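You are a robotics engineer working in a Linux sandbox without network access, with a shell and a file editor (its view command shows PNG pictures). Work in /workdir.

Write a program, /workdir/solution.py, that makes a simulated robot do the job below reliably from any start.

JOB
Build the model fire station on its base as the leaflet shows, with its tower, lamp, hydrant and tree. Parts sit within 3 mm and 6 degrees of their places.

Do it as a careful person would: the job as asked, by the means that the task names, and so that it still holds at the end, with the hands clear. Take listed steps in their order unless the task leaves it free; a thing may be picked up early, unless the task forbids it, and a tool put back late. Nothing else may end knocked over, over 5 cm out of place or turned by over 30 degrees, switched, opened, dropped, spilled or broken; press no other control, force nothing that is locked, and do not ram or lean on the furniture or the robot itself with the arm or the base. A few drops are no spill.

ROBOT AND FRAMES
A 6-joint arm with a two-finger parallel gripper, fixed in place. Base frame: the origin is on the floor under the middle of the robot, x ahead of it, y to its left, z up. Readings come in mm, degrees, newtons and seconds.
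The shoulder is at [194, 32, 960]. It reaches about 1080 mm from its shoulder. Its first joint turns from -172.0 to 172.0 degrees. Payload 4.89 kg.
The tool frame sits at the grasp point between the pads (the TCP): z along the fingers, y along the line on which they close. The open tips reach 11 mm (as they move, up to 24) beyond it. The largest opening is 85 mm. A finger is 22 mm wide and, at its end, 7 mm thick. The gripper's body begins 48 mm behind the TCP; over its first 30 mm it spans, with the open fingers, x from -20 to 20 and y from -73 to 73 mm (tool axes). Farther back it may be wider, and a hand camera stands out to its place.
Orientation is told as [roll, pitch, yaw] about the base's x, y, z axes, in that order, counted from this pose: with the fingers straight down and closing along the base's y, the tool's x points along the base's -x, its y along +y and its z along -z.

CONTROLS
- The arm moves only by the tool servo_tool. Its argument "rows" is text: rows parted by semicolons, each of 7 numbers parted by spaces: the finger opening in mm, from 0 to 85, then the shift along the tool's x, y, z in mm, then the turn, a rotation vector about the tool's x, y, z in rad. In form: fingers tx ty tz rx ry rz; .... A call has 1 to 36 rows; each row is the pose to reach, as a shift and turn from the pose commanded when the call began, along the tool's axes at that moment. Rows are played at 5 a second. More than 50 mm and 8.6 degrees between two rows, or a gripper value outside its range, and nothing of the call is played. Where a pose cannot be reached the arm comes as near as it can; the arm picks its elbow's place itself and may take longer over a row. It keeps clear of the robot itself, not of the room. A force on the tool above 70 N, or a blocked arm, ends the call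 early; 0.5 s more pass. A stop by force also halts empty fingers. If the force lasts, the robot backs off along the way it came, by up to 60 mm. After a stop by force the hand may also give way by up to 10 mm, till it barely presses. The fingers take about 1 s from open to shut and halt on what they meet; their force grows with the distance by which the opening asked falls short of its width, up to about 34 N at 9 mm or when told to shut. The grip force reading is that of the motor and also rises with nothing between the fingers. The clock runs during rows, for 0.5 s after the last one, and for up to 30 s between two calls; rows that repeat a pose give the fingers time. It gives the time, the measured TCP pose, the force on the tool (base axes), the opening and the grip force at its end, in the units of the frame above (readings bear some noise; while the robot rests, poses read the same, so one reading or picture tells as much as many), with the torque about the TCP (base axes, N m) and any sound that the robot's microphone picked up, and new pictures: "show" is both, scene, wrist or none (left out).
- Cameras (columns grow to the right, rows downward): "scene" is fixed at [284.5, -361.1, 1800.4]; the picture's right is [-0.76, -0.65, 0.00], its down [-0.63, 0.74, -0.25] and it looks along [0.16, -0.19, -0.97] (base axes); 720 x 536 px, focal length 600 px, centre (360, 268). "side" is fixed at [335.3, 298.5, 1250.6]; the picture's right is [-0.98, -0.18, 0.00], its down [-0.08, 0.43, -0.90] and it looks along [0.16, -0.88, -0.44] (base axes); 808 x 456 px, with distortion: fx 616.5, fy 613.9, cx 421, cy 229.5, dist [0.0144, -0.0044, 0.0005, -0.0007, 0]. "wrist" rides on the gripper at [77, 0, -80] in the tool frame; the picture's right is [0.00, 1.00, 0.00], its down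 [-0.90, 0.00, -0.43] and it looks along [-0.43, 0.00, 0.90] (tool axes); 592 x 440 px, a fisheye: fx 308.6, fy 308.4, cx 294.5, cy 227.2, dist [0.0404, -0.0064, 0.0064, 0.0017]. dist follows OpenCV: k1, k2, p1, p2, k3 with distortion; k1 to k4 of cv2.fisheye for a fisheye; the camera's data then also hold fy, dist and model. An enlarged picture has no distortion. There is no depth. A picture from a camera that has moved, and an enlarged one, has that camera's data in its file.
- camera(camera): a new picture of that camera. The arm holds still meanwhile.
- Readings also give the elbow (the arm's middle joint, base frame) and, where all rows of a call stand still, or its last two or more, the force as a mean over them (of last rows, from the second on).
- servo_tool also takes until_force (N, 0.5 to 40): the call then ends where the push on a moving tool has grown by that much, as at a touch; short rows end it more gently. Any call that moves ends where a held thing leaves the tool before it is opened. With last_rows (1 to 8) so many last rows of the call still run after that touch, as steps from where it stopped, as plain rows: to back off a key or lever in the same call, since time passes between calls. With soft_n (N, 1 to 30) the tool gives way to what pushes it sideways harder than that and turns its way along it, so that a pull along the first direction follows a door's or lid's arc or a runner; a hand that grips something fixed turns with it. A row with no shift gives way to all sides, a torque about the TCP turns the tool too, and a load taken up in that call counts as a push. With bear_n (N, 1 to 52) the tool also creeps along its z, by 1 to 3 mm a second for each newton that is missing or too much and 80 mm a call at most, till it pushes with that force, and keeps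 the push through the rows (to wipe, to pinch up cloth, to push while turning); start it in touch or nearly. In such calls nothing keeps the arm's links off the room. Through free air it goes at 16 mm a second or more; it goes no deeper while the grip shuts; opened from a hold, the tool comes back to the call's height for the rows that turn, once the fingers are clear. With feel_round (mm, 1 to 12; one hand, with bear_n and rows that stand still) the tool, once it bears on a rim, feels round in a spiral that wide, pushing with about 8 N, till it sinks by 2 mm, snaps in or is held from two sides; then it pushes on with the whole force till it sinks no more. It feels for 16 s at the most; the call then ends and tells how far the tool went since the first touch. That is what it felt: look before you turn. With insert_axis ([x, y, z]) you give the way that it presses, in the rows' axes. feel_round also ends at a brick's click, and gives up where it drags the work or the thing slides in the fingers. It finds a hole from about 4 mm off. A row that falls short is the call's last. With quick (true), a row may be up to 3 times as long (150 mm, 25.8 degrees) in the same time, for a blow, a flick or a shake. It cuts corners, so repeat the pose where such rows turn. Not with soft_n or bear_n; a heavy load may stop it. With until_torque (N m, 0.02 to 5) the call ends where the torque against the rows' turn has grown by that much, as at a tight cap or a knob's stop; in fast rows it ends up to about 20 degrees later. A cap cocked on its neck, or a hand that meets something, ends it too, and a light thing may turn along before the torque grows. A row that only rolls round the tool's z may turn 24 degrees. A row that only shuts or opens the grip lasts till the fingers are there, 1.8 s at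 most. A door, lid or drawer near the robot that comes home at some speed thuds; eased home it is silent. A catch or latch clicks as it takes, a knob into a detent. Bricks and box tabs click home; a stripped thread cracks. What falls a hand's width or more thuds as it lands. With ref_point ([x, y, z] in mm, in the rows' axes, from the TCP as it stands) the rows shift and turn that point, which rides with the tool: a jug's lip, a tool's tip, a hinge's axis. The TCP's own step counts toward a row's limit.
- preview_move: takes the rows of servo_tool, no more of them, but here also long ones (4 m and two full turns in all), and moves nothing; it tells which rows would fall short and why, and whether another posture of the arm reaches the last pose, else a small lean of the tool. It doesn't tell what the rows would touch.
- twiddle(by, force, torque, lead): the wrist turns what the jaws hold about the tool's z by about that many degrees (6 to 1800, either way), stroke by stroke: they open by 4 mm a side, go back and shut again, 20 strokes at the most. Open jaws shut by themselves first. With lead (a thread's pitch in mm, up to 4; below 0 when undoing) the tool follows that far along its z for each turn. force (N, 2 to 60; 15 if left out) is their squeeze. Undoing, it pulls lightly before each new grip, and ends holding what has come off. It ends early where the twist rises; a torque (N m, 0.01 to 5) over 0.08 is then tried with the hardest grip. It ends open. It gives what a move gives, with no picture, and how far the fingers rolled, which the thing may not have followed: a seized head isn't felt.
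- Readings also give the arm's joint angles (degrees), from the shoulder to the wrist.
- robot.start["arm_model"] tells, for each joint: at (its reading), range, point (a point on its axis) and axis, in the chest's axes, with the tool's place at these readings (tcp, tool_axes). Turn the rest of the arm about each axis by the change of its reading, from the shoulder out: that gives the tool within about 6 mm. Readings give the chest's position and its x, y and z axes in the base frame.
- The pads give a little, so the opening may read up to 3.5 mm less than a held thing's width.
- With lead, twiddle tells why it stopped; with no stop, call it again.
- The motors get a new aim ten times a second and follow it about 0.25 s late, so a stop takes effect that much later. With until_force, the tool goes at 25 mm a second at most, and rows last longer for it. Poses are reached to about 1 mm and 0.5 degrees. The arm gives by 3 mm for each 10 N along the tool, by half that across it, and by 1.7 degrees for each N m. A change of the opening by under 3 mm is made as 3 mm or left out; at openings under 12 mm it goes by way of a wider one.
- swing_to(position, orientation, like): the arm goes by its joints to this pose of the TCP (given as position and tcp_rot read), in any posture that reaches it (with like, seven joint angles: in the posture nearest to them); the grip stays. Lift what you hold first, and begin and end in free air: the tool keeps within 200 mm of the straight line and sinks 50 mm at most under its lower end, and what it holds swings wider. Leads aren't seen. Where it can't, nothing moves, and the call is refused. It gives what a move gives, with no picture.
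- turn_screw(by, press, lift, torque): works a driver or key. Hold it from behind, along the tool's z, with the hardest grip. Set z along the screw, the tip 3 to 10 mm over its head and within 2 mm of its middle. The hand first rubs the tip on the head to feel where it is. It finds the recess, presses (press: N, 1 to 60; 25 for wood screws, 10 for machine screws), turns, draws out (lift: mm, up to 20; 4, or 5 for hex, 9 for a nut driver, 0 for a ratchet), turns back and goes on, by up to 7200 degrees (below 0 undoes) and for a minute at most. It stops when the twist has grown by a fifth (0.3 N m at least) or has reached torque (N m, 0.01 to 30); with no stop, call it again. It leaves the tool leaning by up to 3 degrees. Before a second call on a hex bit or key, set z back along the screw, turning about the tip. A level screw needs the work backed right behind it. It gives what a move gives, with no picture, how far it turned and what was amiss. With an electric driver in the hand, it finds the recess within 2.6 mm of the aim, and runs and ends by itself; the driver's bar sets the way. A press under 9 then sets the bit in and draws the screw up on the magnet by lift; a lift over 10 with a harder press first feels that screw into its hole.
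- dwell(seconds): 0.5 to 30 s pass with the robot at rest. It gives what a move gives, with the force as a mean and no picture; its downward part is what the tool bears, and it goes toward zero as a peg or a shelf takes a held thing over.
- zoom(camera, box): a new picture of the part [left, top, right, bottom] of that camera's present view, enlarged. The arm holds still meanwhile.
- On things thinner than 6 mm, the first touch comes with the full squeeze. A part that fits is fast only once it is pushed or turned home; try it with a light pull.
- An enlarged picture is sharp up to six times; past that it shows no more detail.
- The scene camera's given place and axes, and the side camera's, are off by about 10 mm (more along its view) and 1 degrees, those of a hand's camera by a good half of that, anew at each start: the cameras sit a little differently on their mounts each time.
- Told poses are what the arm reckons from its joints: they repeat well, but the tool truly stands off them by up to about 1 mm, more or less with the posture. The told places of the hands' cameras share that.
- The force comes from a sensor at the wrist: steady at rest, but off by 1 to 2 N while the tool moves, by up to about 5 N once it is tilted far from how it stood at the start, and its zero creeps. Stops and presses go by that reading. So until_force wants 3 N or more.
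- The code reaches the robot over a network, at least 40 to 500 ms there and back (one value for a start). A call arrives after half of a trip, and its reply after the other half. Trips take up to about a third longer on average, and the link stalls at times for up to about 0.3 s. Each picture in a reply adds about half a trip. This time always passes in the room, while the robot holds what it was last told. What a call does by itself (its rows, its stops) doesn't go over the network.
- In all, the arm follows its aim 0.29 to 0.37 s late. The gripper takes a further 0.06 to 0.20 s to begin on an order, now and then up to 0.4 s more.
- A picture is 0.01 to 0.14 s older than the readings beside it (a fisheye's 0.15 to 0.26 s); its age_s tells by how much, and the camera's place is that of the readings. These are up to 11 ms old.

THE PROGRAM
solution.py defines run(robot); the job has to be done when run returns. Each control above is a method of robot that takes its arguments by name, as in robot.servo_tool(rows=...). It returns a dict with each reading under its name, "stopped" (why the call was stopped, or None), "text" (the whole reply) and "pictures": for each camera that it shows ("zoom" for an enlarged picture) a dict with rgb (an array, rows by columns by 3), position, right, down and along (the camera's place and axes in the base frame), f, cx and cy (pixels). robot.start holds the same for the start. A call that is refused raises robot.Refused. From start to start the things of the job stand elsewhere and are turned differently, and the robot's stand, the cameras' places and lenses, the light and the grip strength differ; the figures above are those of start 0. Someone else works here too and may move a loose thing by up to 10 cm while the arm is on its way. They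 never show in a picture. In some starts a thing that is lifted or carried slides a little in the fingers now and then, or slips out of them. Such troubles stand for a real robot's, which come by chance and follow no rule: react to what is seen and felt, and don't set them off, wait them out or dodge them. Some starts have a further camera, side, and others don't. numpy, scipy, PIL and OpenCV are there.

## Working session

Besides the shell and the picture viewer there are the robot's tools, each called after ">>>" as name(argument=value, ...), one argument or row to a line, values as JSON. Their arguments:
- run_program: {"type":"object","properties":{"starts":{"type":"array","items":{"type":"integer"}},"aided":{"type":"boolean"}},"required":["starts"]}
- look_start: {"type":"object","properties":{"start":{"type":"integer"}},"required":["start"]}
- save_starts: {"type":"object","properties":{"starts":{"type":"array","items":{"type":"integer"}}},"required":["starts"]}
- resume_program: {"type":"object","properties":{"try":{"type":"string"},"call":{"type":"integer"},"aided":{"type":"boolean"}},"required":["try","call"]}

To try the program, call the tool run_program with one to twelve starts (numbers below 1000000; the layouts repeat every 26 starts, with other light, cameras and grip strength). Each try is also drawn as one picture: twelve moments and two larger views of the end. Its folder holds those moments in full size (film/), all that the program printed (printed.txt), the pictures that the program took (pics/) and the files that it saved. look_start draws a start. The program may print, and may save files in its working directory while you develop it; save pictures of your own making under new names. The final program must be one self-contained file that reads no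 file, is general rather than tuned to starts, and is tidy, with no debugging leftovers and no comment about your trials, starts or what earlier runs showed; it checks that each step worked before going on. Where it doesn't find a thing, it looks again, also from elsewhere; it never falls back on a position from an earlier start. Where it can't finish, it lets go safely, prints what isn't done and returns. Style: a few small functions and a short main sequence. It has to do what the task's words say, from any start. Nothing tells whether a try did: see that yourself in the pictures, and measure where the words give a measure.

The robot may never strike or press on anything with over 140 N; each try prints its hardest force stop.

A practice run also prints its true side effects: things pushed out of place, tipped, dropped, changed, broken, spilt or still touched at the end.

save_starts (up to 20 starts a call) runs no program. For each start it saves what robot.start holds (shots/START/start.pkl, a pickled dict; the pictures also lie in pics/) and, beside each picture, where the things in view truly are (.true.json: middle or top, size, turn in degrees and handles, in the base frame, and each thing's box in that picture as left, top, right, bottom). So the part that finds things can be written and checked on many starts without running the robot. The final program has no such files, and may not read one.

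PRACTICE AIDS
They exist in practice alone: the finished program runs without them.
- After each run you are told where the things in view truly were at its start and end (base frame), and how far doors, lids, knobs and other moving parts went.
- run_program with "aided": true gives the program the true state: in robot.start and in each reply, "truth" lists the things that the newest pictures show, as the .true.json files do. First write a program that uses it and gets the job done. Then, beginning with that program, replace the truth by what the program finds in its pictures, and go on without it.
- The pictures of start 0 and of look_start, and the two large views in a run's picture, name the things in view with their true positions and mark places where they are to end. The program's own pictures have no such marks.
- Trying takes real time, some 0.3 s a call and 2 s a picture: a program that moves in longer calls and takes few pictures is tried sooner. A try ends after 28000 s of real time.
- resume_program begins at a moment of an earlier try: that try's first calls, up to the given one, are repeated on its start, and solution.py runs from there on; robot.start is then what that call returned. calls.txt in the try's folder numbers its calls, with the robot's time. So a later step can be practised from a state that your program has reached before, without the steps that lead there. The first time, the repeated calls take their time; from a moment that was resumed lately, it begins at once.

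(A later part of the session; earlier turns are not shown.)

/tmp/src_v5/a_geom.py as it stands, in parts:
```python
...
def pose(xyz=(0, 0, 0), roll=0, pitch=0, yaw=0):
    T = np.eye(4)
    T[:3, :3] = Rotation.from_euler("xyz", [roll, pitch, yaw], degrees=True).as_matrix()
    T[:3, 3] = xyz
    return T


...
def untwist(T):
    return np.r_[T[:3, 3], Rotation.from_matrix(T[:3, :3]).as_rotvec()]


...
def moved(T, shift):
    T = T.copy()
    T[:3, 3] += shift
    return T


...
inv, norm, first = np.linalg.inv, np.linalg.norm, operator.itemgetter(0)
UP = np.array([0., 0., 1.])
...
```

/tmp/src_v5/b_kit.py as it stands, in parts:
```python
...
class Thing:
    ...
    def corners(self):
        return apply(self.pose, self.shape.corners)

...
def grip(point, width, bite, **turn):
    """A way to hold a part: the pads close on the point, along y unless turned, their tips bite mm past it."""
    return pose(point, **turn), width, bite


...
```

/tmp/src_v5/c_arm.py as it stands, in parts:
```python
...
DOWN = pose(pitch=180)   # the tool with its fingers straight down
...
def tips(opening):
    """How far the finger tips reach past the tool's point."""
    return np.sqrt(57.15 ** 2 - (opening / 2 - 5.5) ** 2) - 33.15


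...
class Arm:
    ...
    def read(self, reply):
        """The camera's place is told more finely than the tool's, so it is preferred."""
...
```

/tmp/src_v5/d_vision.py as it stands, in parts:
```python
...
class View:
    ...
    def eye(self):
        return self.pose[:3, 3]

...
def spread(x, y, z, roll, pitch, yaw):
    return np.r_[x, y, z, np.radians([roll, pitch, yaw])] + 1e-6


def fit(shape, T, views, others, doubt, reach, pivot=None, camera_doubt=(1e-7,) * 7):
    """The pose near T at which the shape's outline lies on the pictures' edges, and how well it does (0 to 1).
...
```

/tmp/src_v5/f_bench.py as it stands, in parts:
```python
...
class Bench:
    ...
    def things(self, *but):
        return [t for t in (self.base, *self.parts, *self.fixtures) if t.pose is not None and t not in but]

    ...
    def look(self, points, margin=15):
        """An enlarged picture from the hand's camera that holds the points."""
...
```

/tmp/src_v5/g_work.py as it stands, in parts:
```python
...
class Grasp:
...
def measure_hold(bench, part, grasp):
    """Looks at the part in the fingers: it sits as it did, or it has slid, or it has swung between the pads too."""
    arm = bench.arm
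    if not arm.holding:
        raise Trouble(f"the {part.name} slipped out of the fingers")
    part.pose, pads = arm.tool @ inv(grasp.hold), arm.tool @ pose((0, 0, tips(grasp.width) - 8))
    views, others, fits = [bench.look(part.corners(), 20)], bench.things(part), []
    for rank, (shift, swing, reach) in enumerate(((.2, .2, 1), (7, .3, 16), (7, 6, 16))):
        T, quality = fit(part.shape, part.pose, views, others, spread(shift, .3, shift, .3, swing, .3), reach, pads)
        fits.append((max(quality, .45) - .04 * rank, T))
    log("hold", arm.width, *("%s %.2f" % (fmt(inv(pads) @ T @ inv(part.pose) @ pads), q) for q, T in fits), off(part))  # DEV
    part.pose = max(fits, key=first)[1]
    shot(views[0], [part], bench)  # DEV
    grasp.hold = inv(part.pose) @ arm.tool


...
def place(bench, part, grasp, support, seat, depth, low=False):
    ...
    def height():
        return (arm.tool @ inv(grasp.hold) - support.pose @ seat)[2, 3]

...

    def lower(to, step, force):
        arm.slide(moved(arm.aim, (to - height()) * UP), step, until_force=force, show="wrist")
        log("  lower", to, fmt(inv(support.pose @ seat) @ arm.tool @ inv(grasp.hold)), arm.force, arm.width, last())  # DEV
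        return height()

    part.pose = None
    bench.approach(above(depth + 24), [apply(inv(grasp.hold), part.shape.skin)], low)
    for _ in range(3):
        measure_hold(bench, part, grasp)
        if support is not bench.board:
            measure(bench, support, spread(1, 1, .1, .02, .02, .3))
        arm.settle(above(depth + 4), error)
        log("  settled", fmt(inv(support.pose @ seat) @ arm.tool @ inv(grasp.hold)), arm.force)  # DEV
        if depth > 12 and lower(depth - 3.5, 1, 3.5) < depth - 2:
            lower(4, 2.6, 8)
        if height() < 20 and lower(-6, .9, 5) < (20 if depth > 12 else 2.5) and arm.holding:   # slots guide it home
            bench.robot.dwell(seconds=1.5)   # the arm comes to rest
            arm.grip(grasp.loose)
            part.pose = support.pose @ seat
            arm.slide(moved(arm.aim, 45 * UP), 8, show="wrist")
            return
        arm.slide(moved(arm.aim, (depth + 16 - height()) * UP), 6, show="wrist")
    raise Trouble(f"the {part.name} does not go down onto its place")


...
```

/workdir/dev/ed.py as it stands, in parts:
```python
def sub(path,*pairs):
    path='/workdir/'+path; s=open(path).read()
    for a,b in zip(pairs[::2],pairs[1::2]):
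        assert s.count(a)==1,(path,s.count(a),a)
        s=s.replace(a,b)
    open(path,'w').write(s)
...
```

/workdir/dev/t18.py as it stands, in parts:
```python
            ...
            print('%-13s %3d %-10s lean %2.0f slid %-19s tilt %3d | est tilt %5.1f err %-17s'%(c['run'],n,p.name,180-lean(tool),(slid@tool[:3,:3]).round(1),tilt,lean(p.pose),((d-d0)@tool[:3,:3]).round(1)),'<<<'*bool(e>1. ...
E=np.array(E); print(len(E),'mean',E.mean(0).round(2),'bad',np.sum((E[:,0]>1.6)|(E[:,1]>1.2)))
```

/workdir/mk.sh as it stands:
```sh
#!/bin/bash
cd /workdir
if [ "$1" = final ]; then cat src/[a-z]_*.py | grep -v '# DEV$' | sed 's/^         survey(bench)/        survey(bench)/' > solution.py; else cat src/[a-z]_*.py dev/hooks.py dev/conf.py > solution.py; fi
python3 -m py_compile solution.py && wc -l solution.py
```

```bash
cd /workdir/dev && python3 - <<'E'
from ed import *
sub('src/g_work.py','''    part.pose, pads = arm.tool @ inv(grasp.hold), arm.tool @ pose((0, 0, tips(grasp.width) - 8))
    views, others, fits = [bench.look(part.corners(), 20)], bench.things(part), []
    for rank, (shift, swing, reach) in enumerate(((.2, .2, 1), (7, .3, 16), (7, 6, 16))):
        T, quality = fit(part.shape, part.pose, views, others, spread(shift, .3, shift, .3, swing, .3), reach, pads)
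        fits.append((max(quality, .45) - .04 * rank, T))
''','''    part.pose, tilt = arm.tool @ inv(grasp.hold), np.degrees(np.arctan(arm.tool[2, 0] / arm.tool[2, 2]))
    pads = arm.tool @ pose((0, 0, tips(grasp.width) - 8), pitch=tilt)   # z is the way that a part slides
    views, others, fits = [bench.look(part.corners(), 20)], bench.things(part), []
    for cost, drop, slide, swing, reach in ((0, 0, .2, .2, 1), (.04, 3, 7, .3, 12), (.07, 3, 7, 6, 12),
                                            (.06, 18, 7, .3, 12), (.09, 18, 7, 6, 12)):
        T, quality = fit(part.shape, moved(part.pose, drop * pads[:3, 2]), views, others,
                         spread(.2 + slide / 15, .3, slide, .3, swing, .3), reach, pads)
        fits.append((max(quality, .45) - cost, T))
''')
E
sed -i "s/^E=np.array(E)/            if len(sys.argv)>1: print('      ',*LOG[-1][2:],sep='\\\\n      ')\nE=np.array(E)/" t18.py
time python3 t18.py | grep -v "tilt   1 | est.*[^<]$"; python3 t18.py "265(right wall|name)|285spire|274left"
cat > /workdir/solution.py <<'E'
def run(robot):
    def show(r):
        print(r["position"], r["tcp_rot"], r["ft_force"], r["ft_torque"], r["clock"], (r["stopped"] or "")[:50], [(t["centre"], t["tilt"]) for t in r["truth"] if "name" in t["name"] or "base" in t["name"]], r["text"].split("\n")[-1][:200])
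    show(robot.start)
    for k in range(3):
        show(robot.servo_tool(rows=";".join(f"0 0 0 {2.6 * k} 0 0 0" for k in range(1, 13)), show="wrist", soft_n=2, until_force=8))
E
```

```text
023_start19    60 left wall  lean  0 slid [0.5 0.2 6.2]       tilt   0 | est tilt   0.2 err [0.7 0.2 0.2]     
024_start7     91 left wall  lean  1 slid [-0.5  0.6  6. ]    tilt   0 | est tilt   0.4 err [-0.3  0.6 -0.4]  
032_start10   802 hydrant    lean 38 slid [-0.4 -0.1  0.1]    tilt   2 | est tilt   0.2 err [-0.4 -0.1  0.2]  <<<
032_start13   866 right door lean  0 slid [-0.  -0.8  3.1]    tilt   0 | est tilt   0.7 err [-0.3 -0.8 -0.6]  
035_start265  180 right wall lean  0 slid [-1.5  0.5 19.6]    tilt   0 | est tilt   0.9 err [-0.5  0.5  0.2]  
035_start265  205 right wall lean  0 slid [-0.  -0.1  0.2]    tilt   2 | est tilt   2.5 err [-0.1  0.2  0.2]  
035_start265  216 right wall lean  0 slid [-0.1  0.2  0.6]    tilt   2 | est tilt   2.4 err [-0.2  0.2  0.6]  
035_start265  339 name wall  lean  0 slid [ 0.5 -0.9  3. ]    tilt   4 | est tilt   0.1 err [ 0.5 -0.8  3. ]  <<<
035_start265  505 hydrant    lean 22 slid [-0.5  1.   0.7]    tilt   2 | est tilt   0.2 err [-0.5  0.9  0.7]  <<<
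035_start274   89 left wall  lean  0 slid [-0.3  0.8 11.4]    tilt   0 | est tilt   1.1 err [-0.4  0.9 -0.1]  
035_start274  443 hydrant    lean 23 slid [-0.6  0.4  0.1]    tilt   2 | est tilt   0.6 err [-0.6  0.4  0.1]  <<<
035_start275  127 left door  lean  0 slid [-0.2 -0.   4. ]    tilt   3 | est tilt   2.6 err [ 0.1 -0.   0.1]  
035_start275  271 belfry     lean  0 slid [-2.4 -0.6 23.5]    tilt  11 | est tilt  10.3 err [-0.5 -0.9  0.2]  
035_start277  213 roof       lean  0 slid [-0.4 -0.9  5.5]    tilt   0 | est tilt   0.4 err [-0.4 -0.9  0.5]  
035_start277  222 roof       lean  1 slid [-0.5 -0.4  2.5]    tilt   0 | est tilt   0.2 err [-0.5 -0.4 -0.1]  
035_start278  152 right door lean  0 slid [0.5 0.5 4.6]       tilt   3 | est tilt   2.5 err [0.4 0.5 0.1]     
035_start278  350 hydrant    lean 22 slid [ 1.  -0.4  0.6]    tilt   6 | est tilt   6.7 err [ 0.1 -0.4 -0. ]  
035_start278  378 lamp       lean  1 slid [ 0.2 -1.1  3. ]    tilt   0 | est tilt   0.4 err [ 0.  -1.3 -0.1]  
035_start285  277 tower      lean  0 slid [-0.9 -0.5  9.3]    tilt   0 | est tilt   0.0 err [ 0.1 -0.4  0.4]  
035_start285  329 spire      lean  0 slid [-0.  -0.1  1.4]    tilt   3 | est tilt   0.2 err [-0.1 -0.1  1.2]  <<<
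035_start285  335 spire      lean  0 slid [-0.8 -0.3  1. ]    tilt   3 | est tilt   0.4 err [-0.3 -0.3  0.3]  <<<
90 mean [0.78 0.55] bad 6
035_start265  180 right wall lean  0 slid [-1.5  0.5 19.6]    tilt   0 | est tilt   0.9 err [-0.5  0.5  0.1]  
      
      (-0.03 -0.01 0.03 | -0.06 -0.04 0.15) 0.67
      (0.04 0.16 11.41 | 0.06 0.05 0.04) 0.77
      (-0.04 0.16 11.62 | 0.06 0.11 0.04) 0.73
      (0.08 0.01 18.75 | -0.05 -0.22 0.24) 0.76
      (-0.69 -0.00 19.50 | -0.06 -1.06 0.23) 0.83
      
035_start265  192 right wall lean  0 slid [-1.5 -0.   0.5]    tilt   1 | est tilt   2.1 err [-0.4 -0.2  1. ]  
      
      (0.20 0.01 0.08 | -0.25 -0.13 0.08) 0.78
      (-0.62 0.08 -6.04 | -0.24 -0.19 -0.11) 0.79
      (0.14 0.01 -0.43 | -0.29 -1.82 0.07) 0.87
      (-0.76 0.23 16.53 | -0.23 -0.17 -0.01) 0.72
      (-0.77 0.20 14.16 | -0.17 -3.56 -0.01) 0.73
      
035_start265  205 right wall lean  0 slid [-0.  -0.1  0.2]    tilt   2 | est tilt   2.5 err [-0.1  0.2  0.2]  
      
      (0.02 -0.02 0.05 | 0.30 0.05 -0.02) 0.94
      (0.02 -0.02 0.11 | 0.29 0.03 -0.02) 0.89
      (-0.04 -0.03 0.15 | 0.29 0.08 -0.01) 0.87
      (-0.55 -0.06 6.06 | 0.23 -0.45 0.02) 0.79
      (-0.30 -0.05 5.46 | 0.25 -0.64 0.02) 0.77
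      
035_start265  216 right wall lean  0 slid [-0.1  0.2  0.6]    tilt   2 | est tilt   2.4 err [-0.2  0.2  0.6]  
      
      (0.05 0.02 -0.04 | 0.11 0.13 -0.04) 0.94
      (0.16 0.02 -0.28 | 0.11 0.15 -0.04) 0.89
      (-0.09 -0.02 -7.06 | 0.08 1.59 -0.04) 0.82
      (-0.66 0.02 6.52 | 0.09 -0.26 -0.06) 0.81
      (-0.81 0.07 18.40 | 0.05 -2.33 -0.11) 0.72
      
035_start265  339 name wall  lean  0 slid [ 0.5 -0.9  3. ]    tilt   4 | est tilt   0.1 err [ 0.5 -0.8  3. ]  <<<
      
      (0.01 -0.01 0.01 | -0.00 0.00 -0.06) 0.84
      (-0.01 -0.01 0.07 | -0.00 -0.00 -0.06) 0.80
      (0.04 -0.01 0.24 | 0.00 -0.81 -0.04) 0.78
      (-0.13 -0.00 0.22 | -0.00 -0.01 -0.06) 0.78
      (1.75 0.01 12.45 | -0.00 5.97 -0.01) 0.68
      
035_start274   89 left wall  lean  0 slid [-0.3  0.8 11.4]    tilt   0 | est tilt   1.1 err [-0.3  0.9 -0.1]  
      
      (0.01 -0.03 0.01 | -0.08 -0.01 -0.08) 0.62
      (0.14 -0.05 11.53 | -0.05 -0.60 0.04) 0.81
      (0.18 -0.05 11.44 | -0.06 -0.82 0.06) 0.77
      (-0.55 0.00 11.83 | -0.08 -0.08 0.06) 0.78
      (0.12 -0.04 11.54 | -0.06 -0.82 0.06) 0.75
      
035_start285  329 spire      lean  0 slid [-0.  -0.1  1.4]    tilt   3 | est tilt   0.3 err [ 0.1 -0.1  0.8]  <<<
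      
      (0.13 0.03 0.13 | -0.10 0.13 -0.25) 0.84
      (-0.08 -0.04 0.49 | 0.01 0.36 -0.16) 0.85
      (-0.54 0.01 1.07 | -0.02 4.76 0.05) 0.82
      (-0.16 0.00 0.63 | 0.01 0.37 -0.14) 0.81
      (-0.56 0.01 1.09 | -0.01 4.80 0.05) 0.81
      
035_start285  335 spire      lean  0 slid [-0.5 -0.3  0.6]    tilt   3 | est tilt   0.4 err [-0.4 -0.2  0.5]  <<<
      
      (-0.08 -0.02 0.03 | -0.06 0.16 0.03) 0.89
      (-0.25 -0.01 0.28 | -0.06 0.38 0.06) 0.86
      (-0.19 0.02 0.37 | -0.04 2.65 0.12) 0.81
      (-0.27 -0.01 0.32 | -0.06 0.38 0.06) 0.84
      (-0.19 0.03 0.38 | -0.04 2.67 0.12) 0.79
      
8 mean [1.06 1.64] bad 3
real	0m29.545s
user	0m28.871s
sys	0m0.612s
```

>>> resume_program(
  try="035_start265",
  call=342,
  aided=true,
)

```text
start 265: the program ran to its end; ended at 927 s after 3 calls; force stops 3, the hardest at 141 N; side effects: none; picture: runs/037_start265/film.png
truly, at the start (base frame, mm): diorama base middle [647.0, -497.0, 803.0], turned -90.0 degrees; long brick wall middle [719.0, -252.0, 790.0], turned -90.0 degrees; short brick wall middle [644.0, -297.0, 790.0], turned -90.0 degrees; short brick wall middle [644.0, -197.0, 790.0], turned -90.0 degrees; red bay door middle [567.0, -297.0, 774.0], turned -90.0 degrees; red bay door middle [567.0, -197.0, 774.0], turned -90.0 degrees; name wall middle [494.0, -432.0, 764.0], turned -90.0 degrees; station roof middle [676.0, -829.0, 761.0], turned -112.0 degrees; hose tower middle [421.0, -425.0, 803.0], turned -6.0 degrees; belfry middle [438.0, -514.0, 767.0], turned -138.0 degrees; green spire middle [474.0, -645.0, 765.0], turned -157.0 degrees; street lamp middle [579.0, -701.0, 782.0], turned -60.0 degrees; hydrant middle [569.0, -345.0, 757.0], turned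 7.0 degrees; model tree middle [433.0, -787.0, 783.0], turned 178.0 degrees; black work board middle [589.0, -497.0, 749.0], turned -90.0 degrees
truly, at the end (base frame, mm): diorama base middle [839.0, -399.0, 799.0], turned -52.0 degrees; long brick wall middle [867.0, -333.0, 805.0], turned -52.0 degrees; short brick wall middle [793.0, -302.0, 807.0], turned 38.0 degrees; short brick wall middle [656.0, -199.0, 790.0], turned -91.0 degrees; red bay door middle [570.0, -287.0, 774.0], turned -91.0 degrees; red bay door middle [574.0, -207.0, 774.0], turned -91.0 degrees; name wall middle [498.0, -441.0, 764.0], turned -91.0 degrees; station roof middle [677.0, -840.0, 761.0], turned -113.0 degrees; hose tower middle [426.0, -434.0, 803.0], turned -6.0 degrees; belfry middle [442.0, -523.0, 767.0], turned -138.0 degrees; green spire middle [476.0, -654.0, 765.0], turned -158.0 degrees; street lamp middle [581.0, -711.0, 782.0], turned -61.0 degrees; hydrant middle [572.0, -331.0, 757.0], turned 68.0 degrees; model tree middle [434.0, -796.0, 783.0], turned 178.0 degrees
[582.9, -18.2, 819.8] [-24.6, 32.7, -11.3] [-0.1, 0.7, 1.2] [-0.01, -0.09, 0.04] 919.2  [([839.0, -399.0, 799.0], 2), ([498.0, -441.0, 764.0], 0)] stops so far: 3, the hardest at 141 N
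[565.3, -27.5, 795.2] [-24.6, 32.7, -11.3] [-0.5, 0.6, 1.3] [0.01, -0.13, 0.05] 922.4  [([839.0, -399.0, 799.0], 2), ([498.0, -441.0, 764.0], 0)] stops so far: 3, the hardest at 141 N
[548.0, -36.9, 771.0] [-24.6, 32.7, -11.3] [0.0, 0.3, 1.3] [0.03, -0.08, 0.01] 925.5  [([839.0, -399.0, 799.0], 2), ([498.0, -441.0, 764.0], 0)] stops so far: 3, the hardest at 141 N
[542.9, -39.8, 765.8] [-24.6, 32.7, -11.3] [-0.1, 0.2, 1.9] [0.0, -0.08, 0.05] 927.0 stopped in row 5: the force on the tool changed by [([839.0, -399.0, 799.0], 2), ([498.0, -441.0, 764.0], 0)] stopped in row 5: the force on the tool changed by as much as was asked; the commanded pose now lies on the row's line, as far along as the tool got
```

```bash
cd /workdir && awk '/^\[(3[0-9]|4[0-9]) /' runs/035_start262/log.txt | cut -c1-200
```

```text
[32 90] gripped 5.9 [-0.9  0.6  1.5] 35.6
[33 90] measure long wall (0.01 0.29 0.32 | -0.26 -0.01 0.03) 0.95 TRUE-est [ 0.  -0.1  0.7] tilt 0
[37 99] hold 5.9 (0.02 0.11 -0.07 | -0.10 -0.05 0.04) 0.98 (0.07 0.11 -0.23 | -0.10 -0.04 0.04) 0.93 (0.07 0.11 -0.22 | -0.10 -0.05 0.04) 0.89 TRUE-est [-0.4 -0.6 -0.1] tilt 0
[38 99] measure base (0.19 -0.02 0.09 | -0.01 -0.01 0.04) 0.92 TRUE-est [ 0.2 -0.1  0.2] tilt 0
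[39 101]   settled (0.01 -0.11 88.51 | -0.05 -0.06 -0.05) [-0.3 -0.2  0.1]
[40 104]   lower 80.5 (0.31 -0.01 80.51 | -0.06 -0.07 -0.03) [-0.6  0.4 -0.1] 5.9 ['']
[41 111]   lower 4 (0.38 0.52 3.52 | -0.06 -0.07 -0.04) [-0.4  0.1  0.1] 5.9 ['']
[42 114]   lower -6 (0.00 0.44 -0.41 | -0.09 -0.05 -0.04) [0.1 0.1 0.4] 5.9 ['stopped in row 10: the force on the tool']
[46 120] measure long wall (0.26 0.45 0.00 | -0.07 0.23 -0.06) 0.94 TRUE-est [-0.4 -1.  -0.1] tilt 0
```

```bash
cd /workdir && cat src/a_geom.py src/b_kit.py src/c_arm.py > solution.py && cat >> solution.py <<'E'

def run(robot):
    def go(poses, **k):
        rows = ";".join(" ".join(f"{v:.5f}" for v in (0, *untwist(T))) for T in poses)
        r = robot.servo_tool(rows=rows, show="wrist", **k)
        print(k, r["position"], r["tcp_rot"], r["ft_force"], r["ft_torque"], r["clock"], (r["stopped"] or "")[:30], [(t["centre"], t["tilt"]) for t in r["truth"] if "long" in t["name"] or "base" in t["name"]], r["text"].split("\n")[-1][:120] * ("soft_n" in k))
        return pose(r["position"], *r["tcp_rot"]) @ DOWN
    def down(T, by, step, **k):
        return go([pose(-np.sign(by) * T[2, :3] * d) for d in np.arange(step, abs(by) + .1, step)], **k)
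    foot = pose((0, 0, 76))
    T = go([foot @ pose(pitch=a) @ inv(foot) for a in (1, 2, 3, 3)])
    T0 = T
    T = down(T, 76, 2.6, until_force=8)
    T = down(T, T[2, 3] - T0[2, 3], 4)
    T = down(T, 76, 2.6, until_force=8, soft_n=1)
    for _ in range(3):
        T = go([np.eye(4)] * 8, soft_n=1)
        T = down(T, 76, 2.6, until_force=8, soft_n=1)
E
```

```text
(no output)
```

>>> resume_program(
  try="035_start262",
  call=40,
  aided=true,
)

```text
start 262: the program ran to its end; ended at 125 s after 10 calls; force stops 0; side effects: station back is still touched; picture: runs/038_start262/film.png
truly, at the start (base frame, mm): diorama base middle [546.0, -476.0, 803.0], turned -89.0 degrees; long brick wall middle [614.0, -230.0, 790.0], turned -89.0 degrees; short brick wall middle [539.0, -276.0, 790.0], turned -89.0 degrees; short brick wall middle [538.0, -176.0, 790.0], turned -89.0 degrees; red bay door middle [462.0, -278.0, 774.0], turned -89.0 degrees; red bay door middle [461.0, -178.0, 774.0], turned -89.0 degrees; name wall middle [392.0, -414.0, 764.0], turned -89.0 degrees; station roof middle [590.0, -776.0, 761.0], turned -177.0 degrees; hose tower middle [465.0, -842.0, 803.0], turned -43.0 degrees; belfry middle [326.0, -732.0, 767.0], turned 168.0 degrees; green spire middle [437.0, -649.0, 765.0], turned 19.0 degrees; street lamp middle [346.0, -329.0, 782.0], turned -142.0 degrees; hydrant middle [337.0, -658.0, 757.0], turned -33.0 degrees; model tree middle [361.0, -607.0, 783.0], turned 30.0 degrees
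truly, at the end (base frame, mm): diorama base middle [546.0, -477.0, 803.0], turned -89.0 degrees; long brick wall middle [608.0, -441.0, 857.0], turned -89.0 degrees; short brick wall middle [539.0, -276.0, 790.0], turned -89.0 degrees; short brick wall middle [538.0, -176.0, 790.0], turned -89.0 degrees; red bay door middle [462.0, -278.0, 774.0], turned -89.0 degrees; red bay door middle [461.0, -178.0, 774.0], turned -89.0 degrees; name wall middle [392.0, -414.0, 764.0], turned -89.0 degrees; station roof middle [590.0, -776.0, 761.0], turned -177.0 degrees; hose tower middle [465.0, -842.0, 803.0], turned -43.0 degrees; belfry middle [326.0, -732.0, 767.0], turned 168.0 degrees; green spire middle [437.0, -649.0, 765.0], turned 19.0 degrees; street lamp middle [346.0, -329.0, 782.0], turned -142.0 degrees; hydrant middle [337.0, -658.0, 757.0], turned -33.0 degrees; model tree middle [361.0, -607.0, 783.0], turned 30.0 degrees; black work board middle [488.0, -477.0, 749.0], turned -89.0 degrees; leaflet middle [815.0, -535.0, 873.0], turned -92.0 degrees
{} [607.5, -444.4, 925.0] [0.0, 3.1, -89.0] [-0.1, 0.9, -0.3] [0.01, -0.05, 0.0] 105.9  [([546.0, -476.0, 803.0], 0), ([607.0, -443.0, 891.0], 3)] 
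{'until_force': 8} [607.6, -443.2, 908.9] [0.0, 2.9, -89.1] [0.1, 0.9, -0.4] [-0.05, -0.05, -0.02] 108.3 stopped in row 9: the force on [([546.0, -476.0, 803.0], 0), ([607.0, -442.0, 875.0], 3)] 
{} [607.2, -444.5, 925.3] [0.0, 3.0, -89.0] [-0.1, 0.2, -1.0] [-0.03, -0.01, -0.01] 109.9  [([546.0, -477.0, 803.0], 0), ([607.0, -443.0, 892.0], 3)] 
{'until_force': 8, 'soft_n': 1} [608.0, -443.4, 906.8] [0.0, 2.6, -89.1] [0.3, 0.4, -2.6] [-0.08, -0.06, -0.01] 112.5 stopped in row 10: the force o [([546.0, -477.0, 803.0], 0), ([608.0, -442.0, 873.0], 2)] stopped in row 10: the force on the tool changed by as much as was asked; the commanded pose now lies on the row's line,
{'soft_n': 1} [607.9, -443.5, 907.0] [0.0, 2.6, -89.2] [0.2, 1.0, -2.8] [-0.1, -0.02, -0.02] 114.9  [([546.0, -477.0, 803.0], 0), ([608.0, -442.0, 873.0], 2)] chest axes: [[1.0, 0.0, -0.0001], [0.0, 1.0, 0.0], [0.0001, 0.0, 1.0]]
{'until_force': 8, 'soft_n': 1} [608.1, -443.1, 905.1] [0.1, 2.4, -89.2] [-0.8, 1.1, -0.2] [-0.04, -0.06, -0.03] 116.4 stopped in row 5: the force on [([546.0, -477.0, 803.0], 0), ([608.0, -442.0, 871.0], 2)] stopped in row 5: the force on the tool changed by as much as was asked; the commanded pose now lies on the row's line, 
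{'soft_n': 1} [608.2, -443.2, 904.3] [0.0, 2.3, -89.3] [-0.3, 0.3, -0.3] [-0.06, -0.02, -0.01] 118.8  [([546.0, -477.0, 803.0], 0), ([608.0, -442.0, 871.0], 2)] chest axes: [[1.0, 0.0, 0.0], [0.0, 1.0, 0.0], [0.0, 0.0, 1.0]]
{'until_force': 8, 'soft_n': 1} [608.1, -442.4, 896.7] [0.0, 1.8, -89.2] [-0.2, 0.0, -0.4] [-0.03, -0.02, 0.0] 120.7 stopped in row 6: the force on [([546.0, -477.0, 803.0], 0), ([608.0, -442.0, 863.0], 2)] stopped in row 6: the force on the tool changed by as much as was asked; the commanded pose now lies on the row's line, 
{'soft_n': 1} [608.2, -442.4, 897.1] [0.0, 1.8, -89.3] [-0.1, 0.4, -0.7] [-0.05, 0.01, -0.01] 123.0  [([546.0, -477.0, 803.0], 0), ([608.0, -442.0, 863.0], 2)] chest axes: [[1.0, 0.0, 0.0], [0.0, 1.0, 0.0], [0.0, 0.0, 1.0]]
{'until_force': 8, 'soft_n': 1} [608.2, -442.3, 890.9] [0.0, 1.6, -89.3] [-0.2, 1.4, -1.4] [-0.43, 0.0, 0.0] 124.6 stopped in row 5: the force on [([546.0, -477.0, 803.0], 0), ([608.0, -441.0, 857.0], 1)] stopped in row 5: the force on the tool changed by as much as was asked; the commanded pose now lies on the row's line,
```

```bash
cd /workdir && python3 - <<'E'
s=open('solution.py').read()
s=s[:s.index("    T0 = T\n")]+'''    for _ in range(12):
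        if T[2, 3] > 851:
            T = down(T, min(35, T[2, 3] - 849), 1, until_force=10, soft_n=1)
'''
open('solution.py','w').write(s.replace('r["text"].split("\\n")[-1][:120] * ("soft_n" in k)','""'))
E
```

```text
(no output)
```

>>> resume_program(
  try="035_start262",
  call=40,
  aided=true,
)

```text
start 262: the program ran to its end; ended at 124 s after 4 calls; force stops 0; side effects: station back is still touched; picture: runs/039_start262/film.png
truly, at the start (base frame, mm): diorama base middle [546.0, -476.0, 803.0], turned -89.0 degrees; long brick wall middle [614.0, -230.0, 790.0], turned -89.0 degrees; short brick wall middle [539.0, -276.0, 790.0], turned -89.0 degrees; short brick wall middle [538.0, -176.0, 790.0], turned -89.0 degrees; red bay door middle [462.0, -278.0, 774.0], turned -89.0 degrees; red bay door middle [461.0, -178.0, 774.0], turned -89.0 degrees; name wall middle [392.0, -414.0, 764.0], turned -89.0 degrees; station roof middle [590.0, -776.0, 761.0], turned -177.0 degrees; hose tower middle [465.0, -842.0, 803.0], turned -43.0 degrees; belfry middle [326.0, -732.0, 767.0], turned 168.0 degrees; green spire middle [437.0, -649.0, 765.0], turned 19.0 degrees; street lamp middle [346.0, -329.0, 782.0], turned -142.0 degrees; hydrant middle [337.0, -658.0, 757.0], turned -33.0 degrees; model tree middle [361.0, -607.0, 783.0], turned 30.0 degrees
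truly, at the end (base frame, mm): diorama base middle [546.0, -477.0, 803.0], turned -89.0 degrees; long brick wall middle [607.0, -441.0, 816.0], turned -89.0 degrees; short brick wall middle [539.0, -277.0, 790.0], turned -89.0 degrees; short brick wall middle [538.0, -177.0, 790.0], turned -89.0 degrees; red bay door middle [462.0, -278.0, 774.0], turned -89.0 degrees; red bay door middle [461.0, -178.0, 774.0], turned -89.0 degrees; name wall middle [392.0, -414.0, 764.0], turned -89.0 degrees; station roof middle [590.0, -776.0, 761.0], turned -177.0 degrees; hose tower middle [465.0, -842.0, 803.0], turned -43.0 degrees; belfry middle [326.0, -732.0, 767.0], turned 168.0 degrees; green spire middle [437.0, -649.0, 765.0], turned 19.0 degrees; street lamp middle [346.0, -330.0, 782.0], turned -142.0 degrees; hydrant middle [337.0, -658.0, 757.0], turned -33.0 degrees; model tree middle [361.0, -607.0, 783.0], turned 30.0 degrees; black work board middle [488.0, -477.0, 749.0], turned -89.0 degrees; leaflet middle [815.0, -535.0, 873.0], turned -92.0 degrees
{} [607.5, -444.4, 925.0] [0.0, 3.1, -89.0] [-0.1, 0.9, -0.3] [0.01, -0.05, 0.0] 105.9  [([546.0, -476.0, 803.0], 0), ([607.0, -443.0, 891.0], 3)] 
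{'until_force': 10, 'soft_n': 1} [607.5, -441.6, 890.8] [-0.3, 1.5, -89.1] [-0.4, 3.7, 2.9] [-0.06, -0.05, -0.02] 113.7  [([546.0, -476.0, 803.0], 0), ([607.0, -441.0, 857.0], 1)] 
{'until_force': 10, 'soft_n': 1} [607.4, -441.2, 854.7] [-0.4, 1.0, -89.1] [0.2, 4.5, 1.2] [-0.12, -0.01, 0.01] 121.5  [([546.0, -477.0, 803.0], 0), ([607.0, -441.0, 821.0], 1)] 
{'until_force': 10, 'soft_n': 1} [607.6, -441.2, 849.6] [-0.3, 1.0, -89.1] [0.9, 3.5, 0.7] [-0.12, -0.08, -0.05] 123.4  [([546.0, -477.0, 803.0], 0), ([607.0, -441.0, 816.0], 1)]
```

```bash
cd /workdir/dev && python3 - <<'E'
from ed import *
sub('src/g_work.py','''    def lower(to, step, force):
        arm.slide(moved(arm.aim, (to - height()) * UP), step, until_force=force, show="wrist")
''','''    def lower(to, step, force, **options):
        arm.slide(moved(arm.aim, (to - height()) * UP), step, until_force=force, show="wrist", **options)
''','''        if depth > 12 and lower(depth - 3.5, 1, 3.5) < depth - 2:
            lower(4, 2.6, 8)
''','''        if depth > 12 and lower(depth - 3.5, 1, 3.5) < depth - 2 and lower(4, 2.6, 8) > 6 and arm.holding:
            lower(4, 1, 10, soft_n=1)   # it binds in the slots, so the hand gives way to them
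            arm.aim = arm.tool
''','''            arm.grip(grasp.loose)
            part.pose = support.pose @ seat
''','''            part.pose = moved(support.pose @ seat, UP * height() * (height() > 2.5))
            arm.grip(grasp.loose)
''')
E
cd .. && cat dev/conf.py dev/rep.py && ./mk.sh
```

```text
DROP, SEED, RESUME = {}, 0, None
import sys,re,json,glob
import numpy as np
num=lambda s:[float(v) for v in re.findall(r'-?\d+\.?\d*',s)]
for run in sys.argv[1:]:
    print('==',run)
    L=open(run+'/log.txt').read().split('\n'); qs=[]
    for l in L:
        w=l.split(' ')
        if len(w)<3 or not l.startswith('['): continue
        k=w[2] or w[4]; P=[np.array(num(p)) for p in re.findall(r'\((-?[\d. -]+\|[\d. -]+)\)',l)]; show=False
        te=re.search(r'TRUE-est \[([^\]]*)\]',l); te=np.array(num(te.group(1))) if te else np.zeros(3)
        if 'spire' in l or abs(te[2]+3)<.8: te[2]=0
        bad=np.linalg.norm(te)>2.2
        if k=='find': show='0.66 False' not in l and (bad or 'False' in l) or (num(l.split("(")[0])[-1]<.55)
        elif k=='hold':
            q=[float(v) for v in re.findall(r'\) (-?\d\.\d\d)',l)]; show=bad or max(q[1:])>q[0] or q[0]<.68
        elif k=='top': show=float(w[-2])*1.2>float(w[-1])
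        elif k=='stock': show=float(w[-2])<.5 and float(w[-1])>.4
        elif k=='measure':
            q=float(re.findall(r'\) (\d\.\d\d)',l)[0]); show=bad or q<.62 or abs(P[0][:3]).max()>1.2 or abs(P[0][3:]).max()>2
        elif k=='lower':
            to=float(w[5]); show=(to>0 and P[0][2]>to+1.2) or (to<0 and abs(P[0][2])>1.6)
        elif k=='plan': show='inf' in l or num(l.split('cost')[1])[0]>7
        elif k=='calibrated': show=float(w[-1])<.72
        elif k=='known': show=len(w)>3
        elif k in('guess','settled','gripped','board','rough','gain'): show=False
        else: show=True
        if show: print('  ',l[:230].replace("'",""))
    try: R=[json.loads(l) for l in open(run+'/replies.txt')]
    except Exception: continue
    for r in R:
        t=[l[:90] for l in r.get('text','').split('\n') if any(w in l for w in ('heard','left the','slid','out of reach','blocked'))]
        if t: print('   call',r['n'],t)
1438 solution.py
```

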